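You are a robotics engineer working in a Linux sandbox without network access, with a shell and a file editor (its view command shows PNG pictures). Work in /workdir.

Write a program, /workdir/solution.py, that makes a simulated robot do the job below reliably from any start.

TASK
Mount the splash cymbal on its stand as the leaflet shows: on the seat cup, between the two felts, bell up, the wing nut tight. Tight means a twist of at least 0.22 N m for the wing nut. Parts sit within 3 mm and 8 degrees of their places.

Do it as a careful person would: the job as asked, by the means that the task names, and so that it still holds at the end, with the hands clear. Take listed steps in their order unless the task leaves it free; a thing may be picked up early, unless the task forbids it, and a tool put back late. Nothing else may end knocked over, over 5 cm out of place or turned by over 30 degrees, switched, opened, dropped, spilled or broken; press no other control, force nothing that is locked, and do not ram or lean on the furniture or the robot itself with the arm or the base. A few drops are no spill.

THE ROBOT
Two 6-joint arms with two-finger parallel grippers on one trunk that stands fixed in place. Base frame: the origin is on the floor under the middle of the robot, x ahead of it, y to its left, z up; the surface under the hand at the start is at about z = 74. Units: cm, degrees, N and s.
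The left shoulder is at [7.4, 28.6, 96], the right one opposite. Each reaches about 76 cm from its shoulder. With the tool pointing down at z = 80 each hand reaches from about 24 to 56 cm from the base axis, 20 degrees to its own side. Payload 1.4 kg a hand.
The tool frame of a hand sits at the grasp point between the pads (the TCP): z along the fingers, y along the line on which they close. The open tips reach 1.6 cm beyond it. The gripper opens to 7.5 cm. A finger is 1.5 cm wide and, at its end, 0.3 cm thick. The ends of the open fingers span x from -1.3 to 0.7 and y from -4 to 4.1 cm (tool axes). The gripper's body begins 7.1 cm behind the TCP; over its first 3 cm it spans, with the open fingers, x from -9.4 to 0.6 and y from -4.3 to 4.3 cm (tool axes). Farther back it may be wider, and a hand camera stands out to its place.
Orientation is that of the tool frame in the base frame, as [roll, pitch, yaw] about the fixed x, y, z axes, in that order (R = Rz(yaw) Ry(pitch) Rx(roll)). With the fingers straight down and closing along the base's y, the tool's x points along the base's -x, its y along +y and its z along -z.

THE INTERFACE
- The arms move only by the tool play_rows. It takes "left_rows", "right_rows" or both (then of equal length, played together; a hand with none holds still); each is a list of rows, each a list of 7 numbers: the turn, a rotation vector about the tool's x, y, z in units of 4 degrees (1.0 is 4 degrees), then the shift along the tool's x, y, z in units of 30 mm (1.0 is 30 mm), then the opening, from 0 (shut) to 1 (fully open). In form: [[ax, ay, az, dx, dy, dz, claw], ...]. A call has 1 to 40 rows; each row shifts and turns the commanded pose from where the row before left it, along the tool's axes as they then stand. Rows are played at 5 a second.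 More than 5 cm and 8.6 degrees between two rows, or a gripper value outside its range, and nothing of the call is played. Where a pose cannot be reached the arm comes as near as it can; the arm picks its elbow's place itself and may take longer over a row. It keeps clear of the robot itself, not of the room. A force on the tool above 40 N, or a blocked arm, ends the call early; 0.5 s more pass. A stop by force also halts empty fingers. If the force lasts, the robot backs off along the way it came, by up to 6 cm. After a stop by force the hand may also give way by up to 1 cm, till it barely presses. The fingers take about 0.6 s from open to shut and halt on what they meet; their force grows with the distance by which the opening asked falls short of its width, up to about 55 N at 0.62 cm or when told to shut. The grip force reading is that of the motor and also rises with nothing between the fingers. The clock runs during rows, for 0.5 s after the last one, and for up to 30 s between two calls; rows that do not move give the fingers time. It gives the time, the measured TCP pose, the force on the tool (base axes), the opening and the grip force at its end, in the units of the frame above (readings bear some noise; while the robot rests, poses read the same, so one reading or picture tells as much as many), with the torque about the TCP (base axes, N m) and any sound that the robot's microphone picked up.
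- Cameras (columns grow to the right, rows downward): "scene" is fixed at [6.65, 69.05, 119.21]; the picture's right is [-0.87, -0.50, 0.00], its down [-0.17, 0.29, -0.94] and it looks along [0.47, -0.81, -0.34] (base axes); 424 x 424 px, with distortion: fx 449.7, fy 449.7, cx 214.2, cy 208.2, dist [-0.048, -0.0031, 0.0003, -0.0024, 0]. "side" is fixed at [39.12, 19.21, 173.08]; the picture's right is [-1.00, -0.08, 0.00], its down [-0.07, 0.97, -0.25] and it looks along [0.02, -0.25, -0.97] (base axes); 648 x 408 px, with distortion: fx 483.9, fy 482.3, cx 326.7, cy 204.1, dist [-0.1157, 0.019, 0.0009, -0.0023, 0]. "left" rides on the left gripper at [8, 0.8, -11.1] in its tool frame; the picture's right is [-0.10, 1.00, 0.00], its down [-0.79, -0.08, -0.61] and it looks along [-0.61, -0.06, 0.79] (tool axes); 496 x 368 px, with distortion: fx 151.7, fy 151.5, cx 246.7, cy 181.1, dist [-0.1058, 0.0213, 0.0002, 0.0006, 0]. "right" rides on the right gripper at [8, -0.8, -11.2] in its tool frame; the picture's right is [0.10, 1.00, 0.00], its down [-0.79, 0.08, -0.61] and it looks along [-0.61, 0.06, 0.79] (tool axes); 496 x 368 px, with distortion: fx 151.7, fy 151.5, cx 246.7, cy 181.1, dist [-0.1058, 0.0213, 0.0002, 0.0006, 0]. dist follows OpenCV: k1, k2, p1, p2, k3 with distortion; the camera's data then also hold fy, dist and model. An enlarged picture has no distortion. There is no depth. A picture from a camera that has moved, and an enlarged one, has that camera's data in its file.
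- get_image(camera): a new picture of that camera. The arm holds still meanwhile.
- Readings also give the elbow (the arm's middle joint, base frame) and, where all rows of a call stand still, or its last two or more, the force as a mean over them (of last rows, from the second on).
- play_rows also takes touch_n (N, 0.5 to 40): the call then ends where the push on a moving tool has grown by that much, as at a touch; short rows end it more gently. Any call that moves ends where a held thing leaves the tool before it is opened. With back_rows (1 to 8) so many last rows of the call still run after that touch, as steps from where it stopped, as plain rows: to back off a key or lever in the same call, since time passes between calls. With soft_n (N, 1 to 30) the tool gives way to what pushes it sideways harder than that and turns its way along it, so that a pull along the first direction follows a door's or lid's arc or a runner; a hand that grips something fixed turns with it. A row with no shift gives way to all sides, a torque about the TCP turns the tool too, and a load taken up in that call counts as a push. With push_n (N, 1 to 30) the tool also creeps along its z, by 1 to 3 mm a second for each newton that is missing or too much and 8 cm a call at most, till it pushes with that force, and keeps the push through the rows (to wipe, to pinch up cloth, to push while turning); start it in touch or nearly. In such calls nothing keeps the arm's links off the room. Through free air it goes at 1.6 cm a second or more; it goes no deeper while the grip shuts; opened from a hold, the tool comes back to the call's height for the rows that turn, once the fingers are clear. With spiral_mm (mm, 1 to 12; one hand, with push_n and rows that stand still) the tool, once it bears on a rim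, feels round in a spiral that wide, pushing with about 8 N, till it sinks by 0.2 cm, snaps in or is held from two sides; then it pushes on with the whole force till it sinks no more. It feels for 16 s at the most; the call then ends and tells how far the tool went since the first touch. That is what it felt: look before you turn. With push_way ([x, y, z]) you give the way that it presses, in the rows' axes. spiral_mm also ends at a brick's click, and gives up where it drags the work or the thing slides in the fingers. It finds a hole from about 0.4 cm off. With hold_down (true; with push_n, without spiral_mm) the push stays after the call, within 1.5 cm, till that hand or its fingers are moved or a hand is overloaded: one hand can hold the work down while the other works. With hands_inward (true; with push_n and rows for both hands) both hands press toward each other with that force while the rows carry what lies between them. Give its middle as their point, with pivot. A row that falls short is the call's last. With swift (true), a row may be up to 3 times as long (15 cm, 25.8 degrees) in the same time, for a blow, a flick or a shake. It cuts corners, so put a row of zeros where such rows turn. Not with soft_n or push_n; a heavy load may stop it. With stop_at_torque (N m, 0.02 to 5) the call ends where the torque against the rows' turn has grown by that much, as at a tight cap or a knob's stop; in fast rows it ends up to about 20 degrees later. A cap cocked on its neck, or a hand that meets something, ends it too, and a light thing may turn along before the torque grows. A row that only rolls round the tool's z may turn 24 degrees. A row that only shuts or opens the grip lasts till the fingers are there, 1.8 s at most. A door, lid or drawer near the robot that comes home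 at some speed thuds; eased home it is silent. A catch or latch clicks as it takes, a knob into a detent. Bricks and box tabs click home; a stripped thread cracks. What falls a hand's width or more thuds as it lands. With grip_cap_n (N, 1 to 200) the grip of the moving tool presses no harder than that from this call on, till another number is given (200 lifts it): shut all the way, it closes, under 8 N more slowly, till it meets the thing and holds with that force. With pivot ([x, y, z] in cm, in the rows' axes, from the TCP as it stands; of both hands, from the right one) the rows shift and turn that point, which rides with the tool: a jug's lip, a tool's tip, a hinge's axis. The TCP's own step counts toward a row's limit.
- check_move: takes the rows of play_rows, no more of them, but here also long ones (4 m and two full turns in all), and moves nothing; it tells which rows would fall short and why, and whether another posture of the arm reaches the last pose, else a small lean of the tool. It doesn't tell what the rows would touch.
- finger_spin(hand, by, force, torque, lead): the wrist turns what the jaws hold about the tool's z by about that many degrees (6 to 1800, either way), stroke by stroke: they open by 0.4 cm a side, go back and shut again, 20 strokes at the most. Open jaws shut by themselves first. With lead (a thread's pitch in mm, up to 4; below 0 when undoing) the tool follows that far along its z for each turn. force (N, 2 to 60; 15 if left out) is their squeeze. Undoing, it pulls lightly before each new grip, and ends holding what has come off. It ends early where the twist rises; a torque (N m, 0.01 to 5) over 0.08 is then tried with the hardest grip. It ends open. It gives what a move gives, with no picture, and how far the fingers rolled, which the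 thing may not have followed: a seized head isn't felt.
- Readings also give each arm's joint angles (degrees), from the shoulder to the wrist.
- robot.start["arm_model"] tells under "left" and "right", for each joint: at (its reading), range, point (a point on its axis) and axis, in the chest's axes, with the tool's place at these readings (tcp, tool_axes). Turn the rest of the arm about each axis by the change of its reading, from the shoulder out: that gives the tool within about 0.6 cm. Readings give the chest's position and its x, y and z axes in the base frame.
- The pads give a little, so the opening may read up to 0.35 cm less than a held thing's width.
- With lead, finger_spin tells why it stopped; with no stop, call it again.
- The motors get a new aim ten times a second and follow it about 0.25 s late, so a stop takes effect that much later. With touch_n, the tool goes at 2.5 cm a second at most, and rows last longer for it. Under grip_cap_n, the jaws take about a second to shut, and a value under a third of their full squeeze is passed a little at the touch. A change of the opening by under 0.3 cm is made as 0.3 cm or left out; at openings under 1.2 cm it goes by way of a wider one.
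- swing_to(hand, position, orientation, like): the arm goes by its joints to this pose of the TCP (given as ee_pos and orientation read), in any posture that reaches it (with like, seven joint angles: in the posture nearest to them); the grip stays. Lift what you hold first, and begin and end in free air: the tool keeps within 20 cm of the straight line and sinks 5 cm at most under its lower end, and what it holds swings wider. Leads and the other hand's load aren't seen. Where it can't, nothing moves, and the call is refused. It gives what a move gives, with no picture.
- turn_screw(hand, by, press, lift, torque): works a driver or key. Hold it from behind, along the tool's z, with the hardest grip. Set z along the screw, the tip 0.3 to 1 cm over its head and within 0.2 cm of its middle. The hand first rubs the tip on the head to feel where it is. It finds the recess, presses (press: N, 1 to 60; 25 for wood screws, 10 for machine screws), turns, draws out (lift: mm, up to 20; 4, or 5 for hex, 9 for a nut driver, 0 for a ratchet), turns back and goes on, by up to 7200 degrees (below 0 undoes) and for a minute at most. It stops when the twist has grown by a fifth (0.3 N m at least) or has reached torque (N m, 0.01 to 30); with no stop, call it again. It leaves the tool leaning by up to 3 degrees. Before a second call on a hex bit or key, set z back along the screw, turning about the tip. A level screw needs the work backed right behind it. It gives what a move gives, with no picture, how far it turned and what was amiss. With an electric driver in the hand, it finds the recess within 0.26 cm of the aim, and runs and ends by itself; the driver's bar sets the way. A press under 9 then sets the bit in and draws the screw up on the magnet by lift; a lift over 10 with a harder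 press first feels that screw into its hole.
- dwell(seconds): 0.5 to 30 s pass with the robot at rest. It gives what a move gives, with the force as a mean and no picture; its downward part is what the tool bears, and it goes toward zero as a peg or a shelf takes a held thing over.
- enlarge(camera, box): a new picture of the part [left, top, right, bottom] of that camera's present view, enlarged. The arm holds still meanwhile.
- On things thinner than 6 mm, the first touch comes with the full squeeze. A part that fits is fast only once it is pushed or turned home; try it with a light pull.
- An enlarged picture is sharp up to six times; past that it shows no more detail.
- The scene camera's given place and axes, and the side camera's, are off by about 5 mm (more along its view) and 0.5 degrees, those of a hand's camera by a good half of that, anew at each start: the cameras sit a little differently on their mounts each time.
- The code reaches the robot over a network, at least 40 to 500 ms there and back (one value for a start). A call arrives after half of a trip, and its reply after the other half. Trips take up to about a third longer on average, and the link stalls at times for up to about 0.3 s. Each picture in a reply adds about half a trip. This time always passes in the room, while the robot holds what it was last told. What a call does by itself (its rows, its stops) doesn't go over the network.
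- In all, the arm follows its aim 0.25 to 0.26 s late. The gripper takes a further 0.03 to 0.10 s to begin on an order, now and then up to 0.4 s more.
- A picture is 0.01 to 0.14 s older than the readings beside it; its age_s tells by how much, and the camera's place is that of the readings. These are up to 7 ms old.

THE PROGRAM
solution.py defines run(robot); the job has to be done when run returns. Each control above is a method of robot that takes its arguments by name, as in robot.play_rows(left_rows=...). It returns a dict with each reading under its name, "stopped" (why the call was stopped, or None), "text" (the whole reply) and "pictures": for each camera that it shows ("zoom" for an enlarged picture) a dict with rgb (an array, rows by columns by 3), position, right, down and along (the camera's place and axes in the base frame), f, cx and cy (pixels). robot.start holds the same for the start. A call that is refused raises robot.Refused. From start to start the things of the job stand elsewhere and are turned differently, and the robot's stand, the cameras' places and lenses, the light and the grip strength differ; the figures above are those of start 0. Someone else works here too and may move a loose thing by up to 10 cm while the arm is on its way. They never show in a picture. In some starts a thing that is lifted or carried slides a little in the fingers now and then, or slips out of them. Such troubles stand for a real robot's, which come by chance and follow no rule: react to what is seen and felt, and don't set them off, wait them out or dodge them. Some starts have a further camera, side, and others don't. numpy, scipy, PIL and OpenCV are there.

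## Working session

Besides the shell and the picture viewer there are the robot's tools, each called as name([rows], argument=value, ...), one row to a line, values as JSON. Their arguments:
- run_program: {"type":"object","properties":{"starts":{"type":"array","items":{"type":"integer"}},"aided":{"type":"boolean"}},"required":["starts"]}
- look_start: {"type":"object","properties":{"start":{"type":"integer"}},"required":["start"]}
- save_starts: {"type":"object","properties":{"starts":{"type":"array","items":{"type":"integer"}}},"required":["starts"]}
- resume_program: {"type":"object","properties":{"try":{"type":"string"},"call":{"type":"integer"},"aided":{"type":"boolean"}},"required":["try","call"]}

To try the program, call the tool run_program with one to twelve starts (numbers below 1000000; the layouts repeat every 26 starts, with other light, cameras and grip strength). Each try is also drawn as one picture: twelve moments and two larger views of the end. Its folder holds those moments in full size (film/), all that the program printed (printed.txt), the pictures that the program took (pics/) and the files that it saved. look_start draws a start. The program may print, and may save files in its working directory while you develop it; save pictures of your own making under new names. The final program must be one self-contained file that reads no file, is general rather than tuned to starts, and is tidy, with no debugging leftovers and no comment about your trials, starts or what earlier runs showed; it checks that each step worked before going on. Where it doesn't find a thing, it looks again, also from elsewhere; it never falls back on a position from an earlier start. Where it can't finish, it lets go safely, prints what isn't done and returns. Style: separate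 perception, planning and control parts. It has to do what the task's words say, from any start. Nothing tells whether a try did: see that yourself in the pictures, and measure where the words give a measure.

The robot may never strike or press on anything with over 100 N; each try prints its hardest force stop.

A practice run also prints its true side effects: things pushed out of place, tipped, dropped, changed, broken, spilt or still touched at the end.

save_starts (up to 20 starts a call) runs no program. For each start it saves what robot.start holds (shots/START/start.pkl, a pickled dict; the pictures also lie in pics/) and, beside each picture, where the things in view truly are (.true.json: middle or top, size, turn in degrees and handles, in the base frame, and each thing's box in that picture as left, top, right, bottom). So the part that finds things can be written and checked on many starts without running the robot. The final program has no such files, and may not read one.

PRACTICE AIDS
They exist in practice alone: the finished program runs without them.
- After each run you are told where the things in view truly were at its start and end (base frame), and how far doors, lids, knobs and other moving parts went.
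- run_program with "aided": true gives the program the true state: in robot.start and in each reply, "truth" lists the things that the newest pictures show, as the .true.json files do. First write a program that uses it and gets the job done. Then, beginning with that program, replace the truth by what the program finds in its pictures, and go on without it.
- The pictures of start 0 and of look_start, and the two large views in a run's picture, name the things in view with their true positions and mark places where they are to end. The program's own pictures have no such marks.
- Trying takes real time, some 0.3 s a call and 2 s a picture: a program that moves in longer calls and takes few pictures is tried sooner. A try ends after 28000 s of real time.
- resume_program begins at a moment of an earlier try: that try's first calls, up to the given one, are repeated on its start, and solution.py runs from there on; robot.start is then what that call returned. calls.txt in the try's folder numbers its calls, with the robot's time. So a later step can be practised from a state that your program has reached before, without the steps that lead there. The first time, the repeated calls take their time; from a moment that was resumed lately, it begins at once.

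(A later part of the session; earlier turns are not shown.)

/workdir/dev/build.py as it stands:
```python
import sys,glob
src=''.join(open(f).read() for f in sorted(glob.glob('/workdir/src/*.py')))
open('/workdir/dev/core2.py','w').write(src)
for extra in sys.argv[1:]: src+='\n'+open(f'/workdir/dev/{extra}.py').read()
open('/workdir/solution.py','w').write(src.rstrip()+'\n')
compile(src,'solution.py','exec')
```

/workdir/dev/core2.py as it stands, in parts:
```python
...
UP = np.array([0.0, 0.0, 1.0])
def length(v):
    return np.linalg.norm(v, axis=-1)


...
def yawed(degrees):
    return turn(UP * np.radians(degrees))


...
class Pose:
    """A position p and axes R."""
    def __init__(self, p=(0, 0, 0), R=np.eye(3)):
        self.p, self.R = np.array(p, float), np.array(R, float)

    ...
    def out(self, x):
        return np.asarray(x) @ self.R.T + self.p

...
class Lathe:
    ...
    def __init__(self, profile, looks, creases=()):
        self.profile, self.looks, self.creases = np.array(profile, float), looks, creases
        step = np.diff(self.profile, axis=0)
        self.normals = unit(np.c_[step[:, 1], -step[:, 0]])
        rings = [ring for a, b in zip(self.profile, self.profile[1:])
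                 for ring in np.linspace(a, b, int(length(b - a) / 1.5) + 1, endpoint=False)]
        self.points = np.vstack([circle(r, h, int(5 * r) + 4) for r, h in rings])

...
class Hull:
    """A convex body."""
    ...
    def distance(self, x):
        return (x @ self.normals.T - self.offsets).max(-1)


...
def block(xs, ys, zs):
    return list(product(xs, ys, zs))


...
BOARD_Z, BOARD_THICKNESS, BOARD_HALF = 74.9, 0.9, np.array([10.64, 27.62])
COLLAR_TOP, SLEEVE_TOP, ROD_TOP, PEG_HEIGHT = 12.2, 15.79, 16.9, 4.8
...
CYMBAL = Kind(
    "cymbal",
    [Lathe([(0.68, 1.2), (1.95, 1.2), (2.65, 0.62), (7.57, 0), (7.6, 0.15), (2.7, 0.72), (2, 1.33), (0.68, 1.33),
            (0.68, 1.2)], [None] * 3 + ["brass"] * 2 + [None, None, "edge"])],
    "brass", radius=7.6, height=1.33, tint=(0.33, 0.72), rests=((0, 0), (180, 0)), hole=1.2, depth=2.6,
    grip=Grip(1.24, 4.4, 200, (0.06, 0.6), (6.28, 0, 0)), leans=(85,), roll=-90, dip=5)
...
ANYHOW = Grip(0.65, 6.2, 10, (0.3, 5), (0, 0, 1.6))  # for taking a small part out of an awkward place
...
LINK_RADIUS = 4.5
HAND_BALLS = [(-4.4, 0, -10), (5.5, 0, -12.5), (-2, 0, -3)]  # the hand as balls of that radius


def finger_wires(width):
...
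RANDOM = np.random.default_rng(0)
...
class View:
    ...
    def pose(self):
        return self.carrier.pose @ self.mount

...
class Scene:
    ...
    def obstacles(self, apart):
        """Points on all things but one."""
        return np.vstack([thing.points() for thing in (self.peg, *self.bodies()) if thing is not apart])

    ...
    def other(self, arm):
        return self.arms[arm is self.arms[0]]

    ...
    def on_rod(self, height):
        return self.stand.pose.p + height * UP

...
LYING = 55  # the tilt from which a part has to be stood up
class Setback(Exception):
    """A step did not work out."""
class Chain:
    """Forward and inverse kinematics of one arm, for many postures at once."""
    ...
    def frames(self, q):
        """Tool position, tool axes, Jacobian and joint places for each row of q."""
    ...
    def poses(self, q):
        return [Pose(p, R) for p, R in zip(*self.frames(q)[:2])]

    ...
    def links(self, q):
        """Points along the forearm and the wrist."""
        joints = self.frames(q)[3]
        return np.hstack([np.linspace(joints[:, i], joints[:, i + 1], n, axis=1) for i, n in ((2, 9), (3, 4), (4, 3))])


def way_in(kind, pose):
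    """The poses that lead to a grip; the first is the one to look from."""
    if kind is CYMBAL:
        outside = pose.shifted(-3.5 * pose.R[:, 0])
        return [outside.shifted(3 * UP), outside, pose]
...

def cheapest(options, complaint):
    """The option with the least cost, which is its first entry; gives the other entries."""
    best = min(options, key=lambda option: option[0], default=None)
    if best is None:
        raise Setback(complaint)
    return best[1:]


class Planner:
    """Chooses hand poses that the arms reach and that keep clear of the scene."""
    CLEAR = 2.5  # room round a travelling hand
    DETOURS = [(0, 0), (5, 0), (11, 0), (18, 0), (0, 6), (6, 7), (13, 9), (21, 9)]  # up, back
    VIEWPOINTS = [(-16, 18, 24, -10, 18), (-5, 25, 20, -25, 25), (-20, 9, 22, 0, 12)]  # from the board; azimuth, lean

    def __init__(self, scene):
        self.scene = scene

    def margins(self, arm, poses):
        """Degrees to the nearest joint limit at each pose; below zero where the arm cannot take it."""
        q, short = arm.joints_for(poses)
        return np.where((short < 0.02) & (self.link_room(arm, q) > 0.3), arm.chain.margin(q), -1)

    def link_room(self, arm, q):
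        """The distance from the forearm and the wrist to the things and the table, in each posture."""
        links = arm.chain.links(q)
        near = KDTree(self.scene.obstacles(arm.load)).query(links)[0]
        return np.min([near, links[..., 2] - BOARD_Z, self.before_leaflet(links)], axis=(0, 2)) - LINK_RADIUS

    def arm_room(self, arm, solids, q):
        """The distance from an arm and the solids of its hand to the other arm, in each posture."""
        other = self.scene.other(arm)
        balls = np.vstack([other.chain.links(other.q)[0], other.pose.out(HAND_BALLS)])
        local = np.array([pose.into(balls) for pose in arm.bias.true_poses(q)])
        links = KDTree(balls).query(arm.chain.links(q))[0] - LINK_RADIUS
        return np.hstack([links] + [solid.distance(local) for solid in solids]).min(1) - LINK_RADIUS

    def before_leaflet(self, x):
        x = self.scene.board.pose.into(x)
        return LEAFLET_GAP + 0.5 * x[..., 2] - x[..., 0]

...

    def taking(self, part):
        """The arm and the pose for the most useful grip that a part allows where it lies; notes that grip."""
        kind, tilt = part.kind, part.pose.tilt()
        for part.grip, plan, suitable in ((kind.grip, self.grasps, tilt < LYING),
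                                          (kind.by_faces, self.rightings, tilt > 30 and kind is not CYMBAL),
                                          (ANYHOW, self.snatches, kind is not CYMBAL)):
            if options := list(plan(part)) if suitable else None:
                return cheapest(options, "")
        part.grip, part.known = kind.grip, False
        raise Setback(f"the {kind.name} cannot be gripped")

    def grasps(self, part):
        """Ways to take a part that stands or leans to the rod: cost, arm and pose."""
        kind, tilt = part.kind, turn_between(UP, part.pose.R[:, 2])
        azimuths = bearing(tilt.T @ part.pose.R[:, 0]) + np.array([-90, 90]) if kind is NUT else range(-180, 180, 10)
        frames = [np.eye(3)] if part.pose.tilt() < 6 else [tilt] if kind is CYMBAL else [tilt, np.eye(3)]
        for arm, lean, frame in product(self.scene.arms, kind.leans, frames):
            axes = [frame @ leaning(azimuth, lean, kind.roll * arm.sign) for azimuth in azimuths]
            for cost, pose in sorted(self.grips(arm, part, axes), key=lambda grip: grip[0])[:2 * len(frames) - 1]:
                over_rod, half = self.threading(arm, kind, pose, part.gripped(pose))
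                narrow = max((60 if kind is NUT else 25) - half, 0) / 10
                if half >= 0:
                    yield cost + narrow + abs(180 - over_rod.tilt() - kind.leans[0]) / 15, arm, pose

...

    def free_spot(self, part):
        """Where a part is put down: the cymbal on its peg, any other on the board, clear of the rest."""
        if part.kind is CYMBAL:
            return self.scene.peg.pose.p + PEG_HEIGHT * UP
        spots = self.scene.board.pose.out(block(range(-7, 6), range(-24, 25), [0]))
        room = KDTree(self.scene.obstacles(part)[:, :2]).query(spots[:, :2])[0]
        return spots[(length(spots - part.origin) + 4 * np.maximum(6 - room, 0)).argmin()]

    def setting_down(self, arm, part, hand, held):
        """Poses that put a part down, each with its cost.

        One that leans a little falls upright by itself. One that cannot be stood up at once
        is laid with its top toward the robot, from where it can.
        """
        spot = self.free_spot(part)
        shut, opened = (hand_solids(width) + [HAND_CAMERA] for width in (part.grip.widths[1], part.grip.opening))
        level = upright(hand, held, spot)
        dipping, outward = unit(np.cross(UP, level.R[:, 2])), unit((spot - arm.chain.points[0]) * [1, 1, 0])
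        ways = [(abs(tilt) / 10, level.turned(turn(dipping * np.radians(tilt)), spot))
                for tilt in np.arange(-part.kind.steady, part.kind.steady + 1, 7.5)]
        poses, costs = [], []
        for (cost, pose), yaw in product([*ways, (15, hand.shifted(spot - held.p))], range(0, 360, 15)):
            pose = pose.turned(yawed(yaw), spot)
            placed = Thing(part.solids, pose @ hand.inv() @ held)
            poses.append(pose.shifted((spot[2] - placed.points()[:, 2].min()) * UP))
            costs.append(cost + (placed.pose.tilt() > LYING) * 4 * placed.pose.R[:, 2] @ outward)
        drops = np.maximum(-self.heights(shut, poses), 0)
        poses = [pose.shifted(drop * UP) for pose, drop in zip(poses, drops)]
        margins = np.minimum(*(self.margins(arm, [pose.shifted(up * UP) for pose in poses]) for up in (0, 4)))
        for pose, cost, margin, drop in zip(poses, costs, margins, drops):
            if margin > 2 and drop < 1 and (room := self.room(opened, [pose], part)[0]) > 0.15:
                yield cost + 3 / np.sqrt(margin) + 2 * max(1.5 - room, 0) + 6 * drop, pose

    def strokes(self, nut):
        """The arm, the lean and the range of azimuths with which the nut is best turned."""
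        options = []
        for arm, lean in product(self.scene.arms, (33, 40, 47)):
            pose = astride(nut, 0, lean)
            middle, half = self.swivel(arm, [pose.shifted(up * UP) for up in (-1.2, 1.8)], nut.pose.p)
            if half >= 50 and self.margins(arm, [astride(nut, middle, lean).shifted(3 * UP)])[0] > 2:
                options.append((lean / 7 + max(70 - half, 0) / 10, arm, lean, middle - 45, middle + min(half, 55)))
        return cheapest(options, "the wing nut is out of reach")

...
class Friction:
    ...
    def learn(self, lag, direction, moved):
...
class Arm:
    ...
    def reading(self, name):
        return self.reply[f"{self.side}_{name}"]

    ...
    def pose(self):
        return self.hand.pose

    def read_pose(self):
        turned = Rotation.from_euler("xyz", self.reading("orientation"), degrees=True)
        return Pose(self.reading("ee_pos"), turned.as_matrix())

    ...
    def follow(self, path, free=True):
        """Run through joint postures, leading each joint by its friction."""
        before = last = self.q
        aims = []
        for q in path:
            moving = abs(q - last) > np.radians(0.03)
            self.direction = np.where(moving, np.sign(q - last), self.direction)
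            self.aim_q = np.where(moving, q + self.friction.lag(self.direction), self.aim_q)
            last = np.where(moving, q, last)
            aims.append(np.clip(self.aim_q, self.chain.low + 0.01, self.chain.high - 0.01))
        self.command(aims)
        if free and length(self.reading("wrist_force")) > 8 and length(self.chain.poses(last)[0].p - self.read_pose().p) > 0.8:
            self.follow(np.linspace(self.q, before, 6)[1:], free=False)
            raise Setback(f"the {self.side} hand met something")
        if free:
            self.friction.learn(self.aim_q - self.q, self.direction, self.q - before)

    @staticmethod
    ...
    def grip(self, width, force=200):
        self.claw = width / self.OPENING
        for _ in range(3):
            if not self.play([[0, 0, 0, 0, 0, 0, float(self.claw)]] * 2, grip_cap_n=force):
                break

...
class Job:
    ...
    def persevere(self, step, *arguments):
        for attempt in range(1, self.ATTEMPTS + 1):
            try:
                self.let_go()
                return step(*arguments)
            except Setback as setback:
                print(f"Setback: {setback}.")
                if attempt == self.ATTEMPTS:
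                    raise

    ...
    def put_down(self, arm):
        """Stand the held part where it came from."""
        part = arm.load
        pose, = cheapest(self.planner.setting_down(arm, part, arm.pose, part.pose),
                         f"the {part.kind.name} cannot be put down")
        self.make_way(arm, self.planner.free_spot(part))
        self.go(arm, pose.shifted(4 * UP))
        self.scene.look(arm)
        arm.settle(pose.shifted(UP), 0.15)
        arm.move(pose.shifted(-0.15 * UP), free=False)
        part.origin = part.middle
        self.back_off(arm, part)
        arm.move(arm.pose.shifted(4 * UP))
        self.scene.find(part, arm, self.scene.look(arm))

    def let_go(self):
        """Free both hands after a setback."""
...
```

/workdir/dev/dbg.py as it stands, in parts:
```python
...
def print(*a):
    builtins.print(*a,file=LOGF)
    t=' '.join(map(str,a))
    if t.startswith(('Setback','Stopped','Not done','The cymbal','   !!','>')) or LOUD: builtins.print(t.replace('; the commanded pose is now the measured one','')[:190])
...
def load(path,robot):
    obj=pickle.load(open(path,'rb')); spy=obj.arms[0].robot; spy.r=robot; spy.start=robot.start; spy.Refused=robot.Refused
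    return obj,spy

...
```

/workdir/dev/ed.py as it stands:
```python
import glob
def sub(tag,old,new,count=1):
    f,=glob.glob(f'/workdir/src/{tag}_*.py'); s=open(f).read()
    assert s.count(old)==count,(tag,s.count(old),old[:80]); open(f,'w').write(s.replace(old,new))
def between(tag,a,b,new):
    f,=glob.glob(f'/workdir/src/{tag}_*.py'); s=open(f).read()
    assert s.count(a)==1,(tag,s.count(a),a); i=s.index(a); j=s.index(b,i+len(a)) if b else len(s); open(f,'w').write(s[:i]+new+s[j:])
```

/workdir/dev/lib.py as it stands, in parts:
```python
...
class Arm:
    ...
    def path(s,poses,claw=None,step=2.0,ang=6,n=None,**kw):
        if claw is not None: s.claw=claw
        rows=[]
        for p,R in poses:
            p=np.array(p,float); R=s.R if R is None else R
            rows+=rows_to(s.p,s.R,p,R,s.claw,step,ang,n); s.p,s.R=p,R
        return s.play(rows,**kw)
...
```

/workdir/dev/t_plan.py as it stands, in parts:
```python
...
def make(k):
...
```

```bash
cd /workdir; cat > dev/t_trunk2.py <<'E'
import pickle,sys,re,glob,numpy as np
sys.path.insert(0,'dev')
from core2 import *
np.set_printoptions(precision=1,suppress=True,linewidth=200)
ok,bad=pickle.load(open('/tmp/trunk.pkl','rb'))
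st=pickle.load(open('shots/6/start.pkl','rb')); ch=Chain(st,'right')
def balls(q): return np.hstack([ch.links(q),np.array([P.out(HAND_BALLS) for P in ch.poses(q)])])
bad=np.vstack([bad,np.radians([[63.4,26.7,144.7,-13.6,147.3,-23.7]])])
O,B=balls(ok),balls(bad)
res=[]
for X,Y,Z,r in product(np.arange(4,20,.5),range(0,30,2),range(80,125,3),(0,)):
    def d(p): return length(np.maximum(np.stack([p[...,0]-X,abs(p[...,1])-Y,p[...,2]-Z],-1),0)).min(1)
    m=d(B).max(); res.append(((d(O)<=m).mean(),X,Y,Z,m))
res.sort(); print(np.array(res[:15])*[100,1,1,1,1])
for X,Y,Z in (res[0][1:4],(12,12,100),(12,14,98)):
    def d(p): return length(np.maximum(np.stack([p[...,0]-X,abs(p[...,1])-Y,p[...,2]-Z],-1),0)).min(1)
    print(np.sort(d(B)))
    lo=[]
    for f in sorted(glob.glob('runs/0[23]*/follow.pkl')):
        FL=[f_ for f_ in pickle.load(open(f,'rb')) if f_['side']=='right']
        if FL: lo.append(d(balls(np.vstack([a['path'] for a in FL]))).min())
    print('runs',np.sort(lo))
E
python3 dev/t_trunk2.py
```

```text
[[11.5 18.  22.  89.   5.5]
 [11.5 18.  24.  89.   5.5]
 [11.5 18.  26.  89.   5.5]
 [11.5 18.  28.  89.   5.5]
 [11.5 18.5 22.  89.   5.2]
 [11.5 18.5 24.  89.   5.2]
 [11.5 18.5 26.  89.   5.2]
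 [11.5 18.5 28.  89.   5.2]
 [11.6  5.5 26.  80.  19.6]
 [11.6  5.5 28.  80.  19.6]
 [11.6 17.5 20.  89.   5.8]
 [11.6 17.5 22.  89.   5.8]
 [11.6 17.5 24.  89.   5.8]
 [11.6 17.5 26.  89.   5.8]
 [11.6 17.5 28.  89.   5.8]]
[0.  0.  0.  0.  0.  0.1 0.2 0.2 0.2 0.3 0.3 0.5 0.5 0.5 0.6 0.6 0.7 0.7 0.7 0.7 0.8 0.8 0.9 1.  1.  1.  1.  1.1 1.1 1.3 1.4 2.4 2.4 2.8 3.5 3.8 4.1 4.2 5.3 5.5]
runs [ 0.8  3.2  4.5  5.   5.1  5.5  5.6  6.   6.1  6.1  6.9  7.7  9.7  9.7  9.7 10.3 10.7 10.9 10.9 11.  11.6 11.6 11.7 11.8 11.9 11.9 11.9 12.8 13.2 13.6 14.1 14.4 14.6 14.7 14.7 14.7 15.1 15.1 15.9
 17.5 18.8]
[ 0.   0.   0.   0.4  1.7  1.9  2.   2.1  2.3  2.5  2.6  2.8  2.9  2.9  3.1  3.2  3.3  3.4  3.4  3.7  3.8  4.   4.   4.6  4.7  5.2  5.3  5.9  6.1  6.5  6.6  6.6  6.7  6.8  7.   7.   7.1  7.3  7.3
 10.7]
runs [ 3.9  6.4  6.7  8.7  8.9  9.3  9.9 11.5 11.6 12.4 12.8 12.9 13.  13.2 13.3 13.5 13.5 13.9 14.  14.3 14.4 14.4 14.7 14.7 14.7 14.7 14.7 14.7 14.7 14.7 14.8 14.9 14.9 14.9 14.9 15.  15.  15.  15.
 15.  15. ]
[ 0.   0.   0.   0.7  1.4  1.7  1.9  2.1  2.4  2.4  2.6  2.8  3.   3.1  3.1  3.3  3.3  3.4  3.5  3.8  4.2  4.3  4.6  4.7  5.6  5.7  5.9  5.9  6.1  6.5  6.6  6.6  6.7  6.8  7.   7.   7.1  7.1  7.3
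 11.2]
runs [ 4.1  6.8  7.6  9.1  9.3 11.  11.1 11.9 12.6 12.8 12.8 13.3 13.3 13.7 14.2 14.2 14.3 14.4 14.5 14.5 14.6 14.8 14.8 14.9 14.9 14.9 14.9 15.  15.2 15.2 15.2 15.2 15.2 15.2 15.3 15.4 15.5 15.5 15.5
 15.5 15.5]
```

```bash
cd /workdir; python3 - <<'E'
import sys; sys.path.insert(0,'dev')
from ed import *
sub('b',"""HAND_BALLS = [(-4.4, 0, -10), (5.5, 0, -12.5), (-2, 0, -3)]  # the hand as balls of that radius
""","""HAND_BALLS = [(-4.4, 0, -10), (5.5, 0, -12.5), (-2, 0, -3)]  # the hand as balls of that radius
TRUNK = Hull(block((-15, 14.5), (-15, 15), (0, 102)))
""")
sub('e','''        return np.hstack([np.linspace(joints[:, i], joints[:, i + 1], n, axis=1) for i, n in ((2, 9), (3, 4), (4, 3))])
''','''        return np.hstack([np.linspace(joints[:, i], joints[:, i + 1], n, axis=1) for i, n in ((2, 9), (3, 4), (4, 3))])

    def balls(self, q):
        """The same, with points in the hand."""
        p, R = self.frames(q)[:2]
        return np.hstack([self.links(q), p[:, None] + HAND_BALLS @ R.transpose(0, 2, 1)])
''')
sub('e','''        """The distance from the forearm and the wrist to the things and the table, in each posture."""
        links = arm.chain.links(q)
        near = KDTree(self.scene.obstacles(arm.load)).query(links)[0]
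        return np.min([near, links[..., 2] - BOARD_Z, self.before_leaflet(links)], axis=(0, 2)) - LINK_RADIUS
''','''        """The distance from the forearm and the wrist to the things, the table and the trunk, in each posture."""
        links = arm.chain.links(q)
        near = KDTree(self.scene.obstacles(arm.load)).query(links)[0]
        gaps = near, links[..., 2] - BOARD_Z, self.before_leaflet(links), TRUNK.distance(arm.chain.balls(q))
        return np.hstack(gaps).min(1) - LINK_RADIUS
''')
sub('e',"balls = np.vstack([other.chain.links(other.q)[0], other.pose.out(HAND_BALLS)])","balls = other.chain.balls(other.q)[0]")
E
python3 dev/build.py; cat > dev/t_nutmap.py <<'E'
import sys; sys.path.insert(0,'/workdir/dev')
from t_plan import *
for k in map(int,sys.argv[1:]):
    job=make(k); sc=job.scene; pl=job.planner; S=sc.stand.pose.p; print('start',k,S)
    for p in sc.parts[:-1]: p.pose=Pose(sc.on_rod(p.seat)); p.mounted=True
    n=sc.parts[-1]
    for dx,dy in product((-6,0,5),(-23,-18,-13,-10)):
        s=''; t=time.time()
        for az in range(-90,90,15):
            n.pose=Pose(S+[dx,dy,0],yawed(az+90)); o=list(pl.grasps(n))
            s+='     -- ' if not o else f' {min(o,key=lambda x:x[0])[1].side[0]}{min(x[0] for x in o):5.1f} '
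        print(f'{dx:3d}{dy:4d}',s,f'{(time.time()-t)/12:.2f}s')
print('       ',*[f'{a:7d}' for a in range(-90,90,15)])
E
python3 dev/t_nutmap.py 1 6
```

```text
start 1 [50.  -3.  74.9]
 -6 -23  r  2.5  r  2.4  r  2.4  r  2.4  r  2.3  r  2.3  r  2.3  r  2.3  r  2.3  r  2.3  r  2.4  r  2.4  0.37s
 -6 -18  r  2.4  r  2.6  r  2.4  r  2.4  r  2.4  r  2.4  r  2.4  r  2.4  r  2.4  r  2.4  r  2.4  r  2.4  0.41s
 -6 -13  r  2.5  r  2.6  r  5.4  r  4.7  r  3.4  r  3.7  r  3.2  r  2.8  r  2.4  r  2.4  r  2.4  r  2.5  0.37s
 -6 -10  r  3.2  r  4.9      --      --      --      --      --  r  4.6  r  2.8  r  2.7  r  2.5  r  2.9  0.20s
  0 -23  r  2.7  r  3.1  r  3.0  r  2.6  r  2.6  r  2.6  r  2.6  r  2.6  r  2.6  r  2.6  r  2.6  r  2.7  0.35s
  0 -18  r  2.7  r  2.8  r  5.7  r  2.7  r  2.6  r  2.6  r  2.6  r  2.6  r  2.6  r  2.6  r  2.6  r  2.7  0.35s
  0 -13  r  2.8  r  2.9      --      --      --      --      --  r  6.0  r  4.6  r  3.3  r  3.0  r  2.7  0.20s
  0 -10  r  3.2  r  3.7      --      --      --      --      --      --      --      --  r  5.1  r  3.4  0.15s
  5 -23  r  3.1  r  3.9  r  4.8  r  2.8  r  2.8  r  2.8  r  2.8  r  2.8  r  2.8  r  2.8  r  2.8  r  2.9  0.34s
  5 -18  r  3.1  r  3.5      --      --  r  2.8  r  2.8  r  2.8  r  2.8  r  2.8  r  2.8  r  2.8  r  2.9  0.31s
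  5 -13  r  3.1  r  3.6      --      --      --      --  r  5.6  r  4.6  r  4.8  r  4.1  r  3.6  r  3.0  0.25s
  5 -10  r  3.8  r  5.0      --      --      --      --      --      --      --      --      --  r  5.3  0.16s
start 6 [40.   7.  74.9]
 -6 -23  r  1.7  r  1.7  r  1.8  r  1.7  r  1.7  r  1.7  r  1.7  r  1.7  r  1.7  r  1.7  r  1.7  r  1.7  0.51s
 -6 -18  r  1.8  r  1.8  r  1.9  r  1.8  r  1.8  r  1.7  r  1.7  r  1.7  r  1.8  r  1.8  r  1.7  r  1.7  0.46s
 -6 -13  r  2.2  r  2.3  r  2.8  r  4.2  r  2.9  r  3.1  r  4.1  r  3.6  r  2.3  r  1.8  r  1.8  r  1.8  0.38s
 -6 -10  r  3.1  r  4.7      --      --      --      --      --  l  5.7  r  2.8  r  2.6  r  2.4  r  2.8  0.19s
  0 -23  r  1.9  r  1.9  r  2.3  r  1.9  r  1.9  r  1.8  r  1.8  r  1.8  r  1.8  r  1.8  r  1.8  r  1.9  0.45s
  0 -18  r  1.9  r  2.0  r  2.1  r  2.0  r  1.9  r  1.9  r  1.9  r  1.9  r  1.9  r  1.9  r  1.9  r  1.9  0.45s
  0 -13  r  2.4  r  2.5  r  2.9  r  6.0      --      --      --  r  5.8  r  4.4  r  3.2  r  2.8  r  2.5  0.23s
  0 -10  r  3.0  r  3.3  r  5.1      --      --      --      --      --      --      --  r  4.9  r  3.3  0.16s
  5 -23  r  2.1  r  2.1  r  2.6  r  2.1  r  2.0  r  2.0  r  2.0  r  2.0  r  2.0  r  2.0  r  2.0  r  2.0  0.43s
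  5 -18  r  2.1  r  2.2  r  2.3  r  4.6  r  2.1  r  2.1  r  2.1  r  2.1  r  2.1  r  2.1  r  2.1  r  2.1  0.40s
  5 -13  r  2.6  r  2.3  r  2.4  r  4.1      --      --  r  4.8  r  4.0  r  4.2  r  3.9  r  3.3  r  2.7  0.31s
  5 -10  r  3.5  r  3.2  r  3.4      --      --      --      --      --      --      --      --  r  5.0  0.16s
            -90     -75     -60     -45     -30     -15       0      15      30      45      60      75
```

```bash
cd /workdir; python3 - <<'E'
import sys; sys.path.insert(0,'dev')
from ed import *
between('e','def cheapest(','class Planner:','')
sub('e','''    def __init__(self, scene):
        self.scene = scene

''','''    def __init__(self, scene):
        self.scene = scene
        self.scatter = 0.0  # chance added to the costs, so that a choice that keeps failing is varied

    def cheapest(self, options, complaint):
        """The option with the least cost, which is its first entry; gives the other entries."""
        best = min(options, key=lambda option: option[0] + self.scatter * RANDOM.random(), default=None)
        if best is None:
            raise Setback(complaint)
        return best[1:]

''')
between('e','    def taking(self, part):','    def grasps(','''    def taking(self, part):
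        """The arm and the pose for the most useful grip that a part allows where it lies; notes that grip."""
        kind, tilt = part.kind, part.pose.tilt()
        for part.grip, plan, suitable in ((kind.grip, self.grasps, tilt < LYING),
                                          (kind.by_faces, self.rightings, tilt > 30 and kind is not CYMBAL),
                                          (ANYHOW, self.snatches, kind is not CYMBAL)):
            if options := list(plan(part)) if suitable else []:
                break
        else:
            part.grip, part.known = kind.grip, False
        return self.cheapest(options, f"the {kind.name} cannot be gripped")

''')
between('e','    def free_spot(self, part):','    def setting_down(','''    def free_spot(self, part):
        """Where a part is put down: the cymbal on its peg, any other on the board, in the open and in easy reach."""
        if part.kind is CYMBAL:
            return self.scene.peg.pose.p + PEG_HEIGHT * UP
        spots = self.scene.board.pose.out(block(range(-7, 6), range(-24, 25), [0]))
        room = KDTree(self.scene.obstacles(part)[:, :2]).query(spots[:, :2])[0]
        y = self.scene.stand.pose.p[1]
        wish = [self.EASY_REACH, y + np.copysign(self.ASIDE, part.origin[1] - y), BOARD_Z]
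        return spots[(length(spots - wish) + 4 * np.maximum(6 - room, 0)).argmin()]

''')
sub('e','''    CLEAR = 2.5  # room round a travelling hand
''','''    CLEAR = 2.5  # room round a travelling hand
    EASY_REACH, ASIDE = 43, 21  # ahead of the robot and beside the stand, where a part can be gripped from any side
''')
sub('e','return cheapest(options, "the wing nut is out of reach")','return self.cheapest(options, "the wing nut is out of reach")')
sub('g','''        pose, = cheapest(self.planner.setting_down(arm, part, arm.pose, part.pose),
                         f"the {part.kind.name} cannot be put down")''','''        options = self.planner.setting_down(arm, part, arm.pose, part.pose)
        pose, = self.planner.cheapest(options, f"the {part.kind.name} cannot be put down")''')
sub('g','"""Stand the held part where it came from."""','"""Stand the held part on a free spot."""')
sub('g','''            try:
                self.let_go()
''','''            self.planner.scatter = 0.7 * max(attempt - 3, 0)
            try:
                self.let_go()
''')
sub('f','''        if free and length(self.reading("wrist_force")) > 8 and length(self.chain.poses(last)[0].p - self.read_pose().p) > 0.8:
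            self.follow(np.linspace(self.q, before, 6)[1:], free=False)
            raise Setback(f"the {self.side} hand met something")
        if free:
            self.friction.learn(self.aim_q - self.q, self.direction, self.q - before)
''','''        if not free:
            return
        if length(self.reading("wrist_force")) > 8 and length(self.chain.poses(last)[0].p - self.read_pose().p) > 0.8:
            self.follow(np.linspace(self.q, before, 6)[1:], free=False)
            raise Setback(f"the {self.side} hand met something")
        self.friction.learn(self.aim_q - self.q, self.direction, self.q - before)
''')
E
python3 dev/build.py; awk 'length>120{print FILENAME":"FNR}' src/*.py; python3 dev/t_plan.py 0 1 2 3 4 5 6 7 9 11 2>&1 | cut -c1-170; cat dev/t_right.py
```

```text
start 0 [45.  -3.  74.9] [array([26.8, 22.4]), array([25.3, 22.4])] 6
   seat cup  right az 20 lean 32 m 36 room 2.5 0.9s -> az 35 lean 32 70.0 [1 c0.0 0.0s][1 c0.0 0.0s][2 c0.0 0.1s][0 c0.0 0.0s] gap 7.0
   felt      right az 20 lean 32 m 28 room 1.5 0.8s -> az 35 lean 32 75.0 [0 c0.0 0.0s][3 c0.0 0.1s][2 c0.0 0.1s][0 c0.0 0.0s] gap 7.0
   cymbal    left az -60 lean 85 m 14 room 4.0 0.1s -> az -70 lean 85 35.0 [1 c0.0 0.0s][1 c0.0 0.1s][3 c0.0 0.1s][0 c0.0 0.0s] gap 5.8
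   felt      right az 10 lean 32 m 32 room 4.9 0.7s -> az 35 lean 32 75.0 [1 c0.0 0.1s][1 c0.0 0.0s][2 c0.0 0.1s][0 c0.0 0.0s] gap 7.0
   wing nut  right az 25 lean 32 m 36 room 5.1 0.4s -> az 83 lean 32 72.5 [0 c0.0 0.0s][3 c0.0 0.1s][2 c0.0 0.1s][0 c0.0 0.0s] gap 7.8
   strokes right [33, np.float64(-10.0), np.float64(90.0)] [1 c0.0 0.0s] [2 c0.0 0.1s]
start 1 [50.  -3.  74.9] [array([22.4, 22.4]), array([20.9, 22.4])] 6
   seat cup  right az 20 lean 32 m 32 room 2.5 0.9s -> az 32 lean 32 52.5 [1 c0.0 0.0s][1 c0.0 0.0s][2 c0.0 0.1s][0 c0.0 0.0s] gap 7.4
   felt      right az 40 lean 32 m 23 room 2.2 0.7s -> az 32 lean 32 57.5 [0 c0.0 0.0s][2 c0.0 0.1s][2 c0.0 0.1s][0 c0.0 0.0s] gap 7.4
   cymbal    left az -60 lean 85 m 23 room 4.0 0.1s -> az -38 lean 85 57.5 [1 c0.0 0.0s][1 c0.0 0.1s][3 c0.0 0.2s][0 c0.0 0.0s] gap 5.4
   felt      right az 10 lean 32 m 26 room 5.1 0.7s -> az 32 lean 32 57.5 [1 c0.0 0.1s][1 c0.0 0.0s][2 c0.0 0.1s][0 c0.0 0.0s] gap 7.4
   wing nut  right az 25 lean 39 m 37 room 5.5 0.4s -> az 83 lean 39 62.5 [0 c0.0 0.0s][3 c0.0 0.2s][2 c0.0 0.1s][0 c0.0 0.0s] gap 7.9
   strokes right [33, np.float64(-15.0), np.float64(85.0)] [1 c0.0 0.0s] [2 c0.0 0.1s]
start 2 [50.   2.  74.9] [array([21.2, 22.4]), array([22.2, 22.4])] 6
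   seat cup  right az 30 lean 32 m 31 room 3.1 0.9s -> az 37 lean 32 32.5 [1 c0.0 0.0s][1 c0.0 0.0s][2 c0.0 0.1s][0 c0.0 0.0s] gap 6.5
   felt      right az 20 lean 32 m 20 room 2.1 0.8s -> az 35 lean 32 40.0 [0 c0.0 0.0s][3 c0.0 0.1s][2 c0.0 0.1s][0 c0.0 0.0s] gap 7.0
   cymbal    left az -50 lean 85 m 17 room 4.1 0.1s -> az -60 lean 85 35.0 [1 c0.0 0.0s][1 c0.0 0.1s][3 c0.0 0.1s][0 c0.0 0.0s] gap 5.8
   felt      right az 10 lean 32 m 27 room 4.4 0.7s -> az 35 lean 32 40.0 [1 c0.0 0.1s][1 c0.0 0.0s][2 c0.0 0.1s][0 c0.0 0.0s] gap 7.0
   wing nut  right az 25 lean 45 m 37 room 6.5 0.4s -> az 88 lean 45 57.5 [0 c0.0 0.0s][3 c0.0 0.2s][2 c0.0 0.1s][0 c0.0 0.0s] gap 8.9
   strokes left [33, np.float64(-77.5), np.float64(22.5)] [1 c0.0 0.1s] [2 c0.0 0.1s]
start 3 [45.   2.  74.9] [array([25.6, 22.4]), array([26.6, 22.4])] 6
   seat cup  right az 30 lean 32 m 34 room 3.8 1.0s -> az 40 lean 32 60.0 [1 c0.0 0.0s][1 c0.0 0.0s][2 c0.0 0.1s][0 c0.0 0.0s] gap 6.6
   felt      right az 20 lean 32 m 27 room 2.0 0.8s -> az 40 lean 32 65.0 [0 c0.0 0.0s][3 c0.0 0.1s][2 c0.0 0.1s][0 c0.0 0.0s] gap 6.1
   cymbal    left az -60 lean 85 m 15 room 4.0 0.1s -> az -70 lean 85 30.0 [1 c0.0 0.0s][1 c0.0 0.1s][3 c0.0 0.1s][0 c0.0 0.0s] gap 5.9
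   felt      right az 10 lean 32 m 30 room 5.1 0.8s -> az 40 lean 32 65.0 [1 c0.0 0.1s][1 c0.0 0.0s][2 c0.0 0.1s][0 c0.0 0.0s] gap 6.1
   wing nut  right az 25 lean 32 m 38 room 5.1 0.4s -> az 88 lean 32 62.5 [0 c0.0 0.0s][3 c0.0 0.1s][2 c0.0 0.1s][0 c0.0 0.0s] gap 8.4
   strokes left [33, np.float64(-80.0), np.float64(20.0)] [1 c0.0 0.1s] [2 c0.0 0.1s]
start 4 [45.   7.  74.9] [array([23.8, 22.4]), array([27.2, 22.4])] 6
   seat cup  right az 30 lean 32 m 34 room 1.8 1.0s -> az 43 lean 32 37.5 [1 c0.0 0.0s][1 c0.0 0.0s][2 c0.0 0.1s][0 c0.0 0.0s] gap 6.6
   felt      right az 30 lean 32 m 24 room 2.6 0.9s -> az 43 lean 32 42.5 [0 c0.0 0.0s][3 c0.0 0.1s][2 c0.0 0.1s][0 c0.0 0.0s] gap 5.8
   cymbal    left az -50 lean 85 m 16 room 4.1 0.1s -> az -70 lean 85 25.0 [1 c0.0 0.0s][1 c0.0 0.1s][3 c0.0 0.2s][0 c0.0 0.0s] gap 5.9
   felt      right az 20 lean 32 m 30 room 4.7 0.9s -> az 43 lean 32 42.5 [1 c0.0 0.1s][1 c0.0 0.0s][2 c0.0 0.1s][0 c0.0 0.0s] gap 5.8
   wing nut  right az 25 lean 45 m 29 room 6.5 0.4s -> az 95 lean 45 60.0 [0 c0.0 0.0s][2 c0.0 0.1s][2 c0.0 0.1s][0 c0.0 0.0s] gap 9.2
   strokes left [33, np.float64(-75.0), np.float64(25.0)] [1 c0.0 0.1s] [2 c0.0 0.1s]
start 5 [40.   7.  74.9] [array([27.5, 22.4]), array([30.9, 22.4])] 6
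   seat cup  right az 40 lean 32 m 36 room 3.8 1.0s -> az 48 lean 32 62.5 [1 c0.0 0.0s][1 c0.0 0.0s][2 c0.0 0.1s][0 c0.0 0.0s] gap 5.6
   felt      right az 30 lean 32 m 29 room 2.2 0.9s -> az 48 lean 32 67.5 [0 c0.0 0.0s][3 c0.0 0.1s][2 c0.0 0.1s][0 c0.0 0.0s] gap 5.6
   cymbal    left az -50 lean 85 m 10 room 4.1 0.1s -> az -78 lean 85 22.5 [1 c0.0 0.0s][1 c0.0 0.1s][3 c0.0 0.2s][0 c0.0 0.0s] gap 5.9
   felt      right az 30 lean 32 m 34 room 4.4 0.9s -> az 47 lean 32 67.5 [1 c0.0 0.0s][1 c0.0 0.0s][2 c0.0 0.1s][0 c0.0 0.0s] gap 5.6
   wing nut  right az 25 lean 32 m 32 room 5.2 0.3s -> az 97 lean 32 62.5 [0 c0.0 0.0s][3 c0.0 0.1s][2 c0.0 0.1s][0 c0.0 0.0s] gap 8.6
   strokes left [33, np.float64(-77.5), np.float64(22.5)] [1 c0.0 0.0s] [2 c0.0 0.1s]
start 6 [40.   7.  74.9] [array([27.5, 22.4]), array([30.9, 22.4])] 6
   seat cup  right az 40 lean 32 m 35 room 4.1 1.0s -> az 48 lean 32 62.5 [1 c0.0 0.0s][1 c0.0 0.0s][2 c0.0 0.1s][0 c0.0 0.0s] gap 5.6
   felt      right az 30 lean 32 m 29 room 3.1 0.9s -> az 48 lean 32 67.5 [0 c0.0 0.0s][3 c0.0 0.1s][2 c0.0 0.1s][0 c0.0 0.0s] gap 5.6
   cymbal    left az -50 lean 85 m 10 room 4.1 0.1s -> az -78 lean 85 22.5 [1 c0.0 0.0s][1 c0.0 0.1s][3 c0.0 0.2s][0 c0.0 0.0s] gap 5.9
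   felt      right az 20 lean 32 m 35 room 4.0 0.8s -> az 48 lean 32 67.5 [1 c0.0 0.0s][1 c0.0 0.0s][2 c0.0 0.1s][0 c0.0 0.0s] gap 5.6
   wing nut  right az 25 lean 32 m 32 room 5.2 0.3s -> az 97 lean 32 62.5 [0 c0.0 0.0s][3 c0.0 0.1s][2 c0.0 0.1s][0 c0.0 0.0s] gap 8.6
   strokes left [33, np.float64(-77.5), np.float64(22.5)] [1 c0.0 0.0s] [2 c0.0 0.1s]
start 7 [45.   7.  74.9] [array([23.8, 22.4]), array([27.2, 22.4])] 6
   seat cup  right az 30 lean 32 m 32 room 3.2 0.9s -> az 43 lean 32 37.5 [1 c0.0 0.0s][1 c0.0 0.0s][2 c0.0 0.1s][0 c0.0 0.0s] gap 6.6
   felt      right az 50 lean 32 m 23 room 1.6 0.9s -> az 42 lean 32 42.5 [0 c0.0 0.0s][2 c0.0 0.1s][2 c0.0 0.1s][0 c0.0 0.0s] gap 5.8
   cymbal    left az -50 lean 85 m 16 room 4.1 0.1s -> az -70 lean 85 25.0 [1 c0.0 0.0s][1 c0.0 0.1s][3 c0.0 0.2s][0 c0.0 0.0s] gap 5.9
   felt      right az 20 lean 32 m 27 room 4.2 0.8s -> az 43 lean 32 42.5 [1 c0.0 0.0s][1 c0.0 0.0s][2 c0.0 0.1s][0 c0.0 0.0s] gap 5.8
   wing nut  right az 25 lean 45 m 29 room 6.5 0.4s -> az 95 lean 45 60.0 [0 c0.0 0.0s][2 c0.0 0.1s][2 c0.0 0.1s][0 c0.0 0.0s] gap 9.2
   strokes left [33, np.float64(-75.0), np.float64(25.0)] [1 c0.0 0.1s] [2 c0.0 0.1s]
start 9 [50.   2.  74.9] [array([21.1, 22.4]), array([22.2, 22.4])] 6
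   seat cup  right az 30 lean 32 m 31 room 3.1 0.9s -> az 38 lean 32 32.5 [1 c0.0 0.0s][1 c0.0 0.0s][2 c0.0 0.1s][0 c0.0 0.0s] gap 6.5
   felt      right az 20 lean 32 m 21 room 2.4 0.8s -> az 35 lean 32 40.0 [0 c0.0 0.0s][3 c0.0 0.1s][2 c0.0 0.1s][0 c0.0 0.0s] gap 7.0
   cymbal    left az -50 lean 85 m 17 room 4.1 0.1s -> az -60 lean 85 35.0 [1 c0.0 0.0s][1 c0.0 0.1s][3 c0.0 0.1s][0 c0.0 0.0s] gap 5.8
   felt      right az 10 lean 32 m 27 room 4.2 0.7s -> az 35 lean 32 40.0 [1 c0.0 0.1s][1 c0.0 0.0s][2 c0.0 0.1s][0 c0.0 0.0s] gap 7.0
   wing nut  right az 25 lean 45 m 37 room 6.5 0.4s -> az 88 lean 45 57.5 [0 c0.0 0.0s][3 c0.0 0.2s][2 c0.0 0.1s][0 c0.0 0.0s] gap 8.9
   strokes left [33, np.float64(-77.5), np.float64(22.5)] [1 c0.0 0.1s] [2 c0.0 0.1s]
start 11 [50.  -8.  74.9] [array([22.9, 22.4]), array([18.7, 22.4])] 6
   seat cup  right az 20 lean 32 m 34 room 3.8 0.8s -> az 25 lean 32 65.0 [1 c0.0 0.0s][1 c0.0 0.0s][2 c0.0 0.1s][0 c0.0 0.0s] gap 8.4
   felt      right az 10 lean 32 m 25 room 2.5 0.6s -> az 28 lean 32 67.5 [0 c0.0 0.0s][3 c0.0 0.1s][2 c0.0 0.1s][0 c0.0 0.0s] gap 8.1
   cymbal    left az -60 lean 85 m 20 room 4.0 0.1s -> az -35 lean 85 55.0 [1 c0.0 0.0s][1 c0.0 0.1s][3 c0.0 0.2s][0 c0.0 0.0s] gap 5.3
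   felt      right az 0 lean 32 m 27 room 4.9 0.7s -> az 27 lean 32 67.5 [1 c0.0 0.1s][1 c0.0 0.0s][2 c0.0 0.1s][0 c0.0 0.0s] gap 8.1
   wing nut  right az 25 lean 32 m 34 room 5.1 0.4s -> az 78 lean 32 67.5 [0 c0.0 0.0s][3 c0.0 0.1s][2 c0.0 0.1s][0 c0.0 0.0s] gap 7.4
   strokes right [33, np.float64(-20.0), np.float64(80.0)] [1 c0.0 0.0s] [2 c0.0 0.1s]
import sys; sys.path.insert(0,'/workdir/dev')
from t_plan import *
for k,i,g in eval(sys.argv[1]):
    job=make(k); sc=job.scene; pl=job.planner; n=sc.parts[i]; spot=n.pose.p+UP; print('start',k,n.kind.name,spot)
    out=[]
    for R in resting_axes(n.kind)[g]:
        n.pose=P=sc.lying_at(n,R,spot+30*UP,spot); sc.note(n); t=time.time()
        try:
            a,H=pl.taking(n); D,=cheapest(pl.setting_down(a,n,H,n.pose),''); E=D@H.inv()@n.pose; res=E.tilt()
            low=Thing(n.solids,E).points()[:,2].min()-BOARD_Z
            s=f'{bearing(P.R[:,2]):.0f}:{a.side[0]} {al(H)}>{al(D)} r{res:.0f} d{low:.1f} m{pl.margins(a,[H,D])}'.replace('lean ','l').replace('az ','a')
            n.pose=Pose([*E.p[:2],BOARD_Z],yawed(bearing(E.R[:,0]))); sc.note(n)
            try: a,H=pl.taking(n); s+=f' then {a.side[0]} {al(H)}'
            except Setback: s+=' NOGRASP'
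            out.append(s)
        except Setback: out.append(f'{bearing(P.R[:,2]):.0f}:FAIL')
    print('   ','\n    '.join(out),f'{time.time()-t:.1f}s')
```

```bash
cd /workdir; sed -i 's/D,=cheapest(/D,=pl.cheapest(/' dev/t_right.py; python3 dev/t_right.py "[(6,4,1),(11,4,1)]" 2>&1 | cut -c1-150; python3 dev/build.py dbg
```

```text
start 6 wing nut [ 35.  -14.   75.9]
    -90:r a-0 l18>a-27 l60 r30 d0.1 m[34.5 28.5] then r az -27 lean 32
    -70:r a20 l18>a-37 l60 r30 d0.1 m[35.  28.2] then r az -37 lean 32
    -50:r a40 l18>a-32 l60 r30 d0.1 m[35.1 28. ] then r az -32 lean 32
    -30:r a60 l18>a-27 l60 r30 d0.1 m[34.8 28.5] then r az -27 lean 32
    -10:r a80 l38>a73 l60 r30 d0.2 m[11.2 32. ] then r az 56 lean 32
    10:r a100 l18>a73 l60 r30 d0.1 m[26.3 32. ] then r az 73 lean 32
    30:r a120 l18>a78 l60 r30 d0.1 m[30.2 30.1] then r az 78 lean 32
    50:r a140 l18>a68 l60 r30 d0.1 m[26.4 30.9] then r az 68 lean 32
    70:r a160 l18>a73 l60 r30 d0.1 m[23. 32.] then r az 73 lean 32
    90:r a180 l18>a78 l60 r30 d0.1 m[20.5 30.1] then r az 78 lean 32
    110:r a-160 l8>a73 l60 r30 d0.1 m[24. 32.] then r az 82 lean 32
    130:r a-140 l8>a78 l60 r30 d0.1 m[23.9 30.1] then r az 87 lean 32
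    150:r a-120 l8>a68 l60 r30 d0.1 m[24.7 30.9] then r az 77 lean 32
    170:r a-100 l8>a73 l60 r30 d0.1 m[26.3 32. ] then r az 82 lean 32
    -170:r a100 l2>a68 l60 r30 d0.2 m[30.3 30.9] then r az 85 lean 32
    -150:r a-60 l18>a78 l60 r30 d0.1 m[30.  30.1] then r az 78 lean 32
    -130:r a-40 l18>a68 l60 r30 d0.1 m[24.  30.9] then r az 68 lean 32
    -110:r a-20 l18>a-32 l60 r30 d0.1 m[33.7 28. ] then r az -32 lean 32 1.2s
start 11 wing nut [ 45.  -29.   75.9]
    -90:r a-0 l18>a-27 l60 r30 d0.1 m[29.7 29.9] then r az -27 lean 32
    -70:r a20 l18>a-22 l60 r30 d0.1 m[29.6 25.6] then r az -22 lean 32
    -50:r a40 l18>a-17 l60 r30 d0.1 m[29.1 18.5] then r az -17 lean 32
    -30:r a60 l18>a-27 l60 r30 d0.1 m[28.2 29.9] then r az -27 lean 32
    -10:r a80 l18>a38 l60 r30 d0.1 m[27.2 36.2] then r az 38 lean 32
    10:r a100 l18>a43 l60 r30 d0.1 m[22.6 35.1] then r az 43 lean 32
    30:r a120 l18>a48 l60 r30 d0.1 m[18.  32.4] then r az 48 lean 32
    50:r a140 l18>a38 l60 r30 d0.1 m[13.7 36.2] then r az 38 lean 32
    70:r a160 l8>a48 l60 r30 d0.1 m[17.  32.4] then r az 57 lean 32
    90:r a180 l8>a38 l60 r30 d0.1 m[16.2 36.2] then r az 47 lean 32
    110:r a-160 l8>a43 l60 r30 d0.1 m[16.6 35.1] then r az 52 lean 32
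    130:r a-140 l8>a48 l60 r30 d0.1 m[18.1 32.4] then r az 57 lean 32
    150:r a-120 l18>a48 l60 r30 d0.1 m[16.7 32.4] then r az 48 lean 32
    170:r a-100 l8>a43 l60 r30 d0.1 m[23.2 35.1] then r az 52 lean 32
    -170:r a-80 l18>a-17 l60 r30 d0.1 m[26.  18.5] then r az -17 lean 32
    -150:r a-60 l18>a-27 l60 r30 d0.1 m[27.4 29.9] then r az -27 lean 32
    -130:r a-40 l18>a-22 l60 r30 d0.1 m[28.6 25.6] then r az -22 lean 32
    -110:r a-20 l18>a-17 l60 r30 d0.1 m[29.3 18.5] then r az -17 lean 32 0.7s
```

run_program(starts=[27,32,34,37], aided=true)

```text
start 27: the program ran to its end; ended at 463 s after 354 calls; force stops 0; side effects: none; picture: runs/034_start27/film.png
truly, at the start (base frame, cm): seat cup middle [45.5, -15.5, 76.7], turned -90.0 degrees; cymbal felt middle [55.1, -17.3, 75.5], turned 28.0 degrees; splash cymbal middle [50.0, 15.0, 80.4], turned -90.0 degrees; cymbal felt middle [54.0, -24.0, 75.5], turned -90.0 degrees; wing nut middle [45.0, -24.0, 76.1], turned -65.0 degrees; cymbal stand middle [50.0, -3.0, 83.3], turned -90.0 degrees; grey parts board middle [50.0, -3.0, 77.8], turned -90.0 degrees
truly, at the end (base frame, cm): seat cup middle [49.9, -3.0, 88.9], turned -81.0 degrees; cymbal felt middle [49.9, -3.0, 88.6], turned -16.0 degrees; splash cymbal middle [49.9, 14.9, 80.4], turned -103.0 degrees; cymbal felt middle [54.0, -24.0, 75.5], turned -90.0 degrees; wing nut middle [45.0, -24.0, 76.1], turned -65.0 degrees; address label middle [46.3, 64.0, 81.5], turned -90.0 degrees; label feeder middle [50.6, 64.0, 77.7], turned -90.0 degrees
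Setback: the felt is not where it was.
Setback: the cymbal is not where it was.
Setback: the cymbal is not where it was.
Setback: the cymbal is not where it was.
Setback: the cymbal is not where it was.
Setback: the cymbal is not where it was.
Setback: the grip missed the cymbal.
Setback: the cymbal is not where it was.
Setback: the cymbal does not go on the rod.
Setback: the cymbal is not where it was.
Stopped: the cymbal is not where it was.
Not done: the cymbal is not mounted, the felt is not mounted, the wing nut is not mounted, the wing nut is not tight.

start 32: the program ran to its end; ended at 1015 s after 689 calls; force stops 0; side effects: none; picture: runs/034_start32/film.png
truly, at the start (base frame, cm): seat cup middle [37.0, -6.3, 76.7], turned -19.0 degrees; cymbal felt middle [45.0, -5.5, 75.5], turned -90.0 degrees; splash cymbal middle [40.0, 25.0, 80.4], turned -90.0 degrees; cymbal felt middle [42.6, -15.4, 75.5], turned 73.0 degrees; wing nut middle [35.0, -14.0, 76.1], turned -65.0 degrees; cymbal stand middle [40.0, 7.0, 83.3], turned -90.0 degrees; grey parts board middle [40.0, 7.0, 77.8], turned -90.0 degrees; leaflet middle [73.0, -0.6, 87.3], turned -91.0 degrees
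truly, at the end (base frame, cm): seat cup middle [40.1, 6.9, 88.9], turned -10.0 degrees; cymbal felt middle [40.2, 7.0, 88.6], turned -73.0 degrees; splash cymbal middle [40.2, 7.0, 88.7], turned -109.0 degrees; cymbal felt middle [40.0, 6.9, 90.0], turned 107.0 degrees; wing nut middle [40.1, 6.9, 91.9], turned -29.0 degrees; cymbal stand middle [40.1, 6.9, 83.3], turned -91.0 degrees; grey parts board middle [40.0, 7.0, 77.8], turned -90.0 degrees; address label middle [36.3, 74.0, 81.5], turned -90.0 degrees
Setback: the felt is not where it was.
Setback: the felt is not on its seat.
The cymbal is mounted.

start 34: the program ran to its end; ended at 1041 s after 678 calls; force stops 0; side effects: none; picture: runs/034_start34/film.png
truly, at the start (base frame, cm): seat cup middle [41.3, -10.6, 76.7], turned 149.0 degrees; cymbal felt middle [50.0, -10.5, 75.5], turned -90.0 degrees; splash cymbal middle [45.0, 20.0, 80.4], turned -90.0 degrees; cymbal felt middle [49.0, -19.0, 75.5], turned -90.0 degrees; wing nut middle [40.9, -21.1, 75.8], turned -122.0 degrees; cymbal stand middle [45.0, 2.0, 83.3], turned -90.0 degrees; grey parts board middle [45.0, 2.0, 77.8], turned -90.0 degrees
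truly, at the end (base frame, cm): seat cup middle [45.3, 1.9, 88.9], turned 156.0 degrees; cymbal felt middle [45.3, 1.8, 88.6], turned -84.0 degrees; splash cymbal middle [45.3, 1.8, 88.7], turned -103.0 degrees; cymbal felt middle [45.3, 1.8, 90.0], turned -67.0 degrees; wing nut middle [45.2, 1.9, 91.9], turned 141.0 degrees; address label middle [41.3, 69.0, 81.5], turned -90.0 degrees; label feeder middle [45.6, 69.0, 77.7], turned -90.0 degrees
Setback: the wing nut is not where it was.
The cymbal is mounted.

start 37: the program ran to its end; ended at 1004 s after 655 calls; force stops 0; side effects: none; picture: runs/034_start37/film.png
truly, at the start (base frame, cm): seat cup middle [44.3, -19.3, 76.7], turned -155.0 degrees; cymbal felt middle [55.0, -20.5, 75.5], turned -90.0 degrees; splash cymbal middle [50.0, 10.0, 80.4], turned -90.0 degrees; cymbal felt middle [54.0, -29.0, 75.5], turned -90.0 degrees; wing nut middle [45.0, -29.0, 76.1], turned -65.0 degrees; cymbal stand middle [50.0, -8.0, 83.3], turned -90.0 degrees; grey parts board middle [50.0, -8.0, 77.8], turned -90.0 degrees
truly, at the end (base frame, cm): seat cup middle [50.1, -8.0, 88.9], turned -151.0 degrees; cymbal felt middle [50.2, -7.9, 88.6], turned -68.0 degrees; splash cymbal middle [50.2, -7.9, 88.7], turned -70.0 degrees; cymbal felt middle [50.2, -7.9, 90.0], turned -69.0 degrees; wing nut middle [50.1, -7.9, 91.9], turned -45.0 degrees; address label middle [46.3, 59.0, 81.5], turned -90.0 degrees; label feeder middle [50.6, 59.0, 77.7], turned -90.0 degrees; cymbal stand middle [50.1, -7.9, 83.3], turned -91.0 degrees; grey parts board middle [50.0, -8.0, 77.8], turned -90.0 degrees
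The cymbal is mounted.
```

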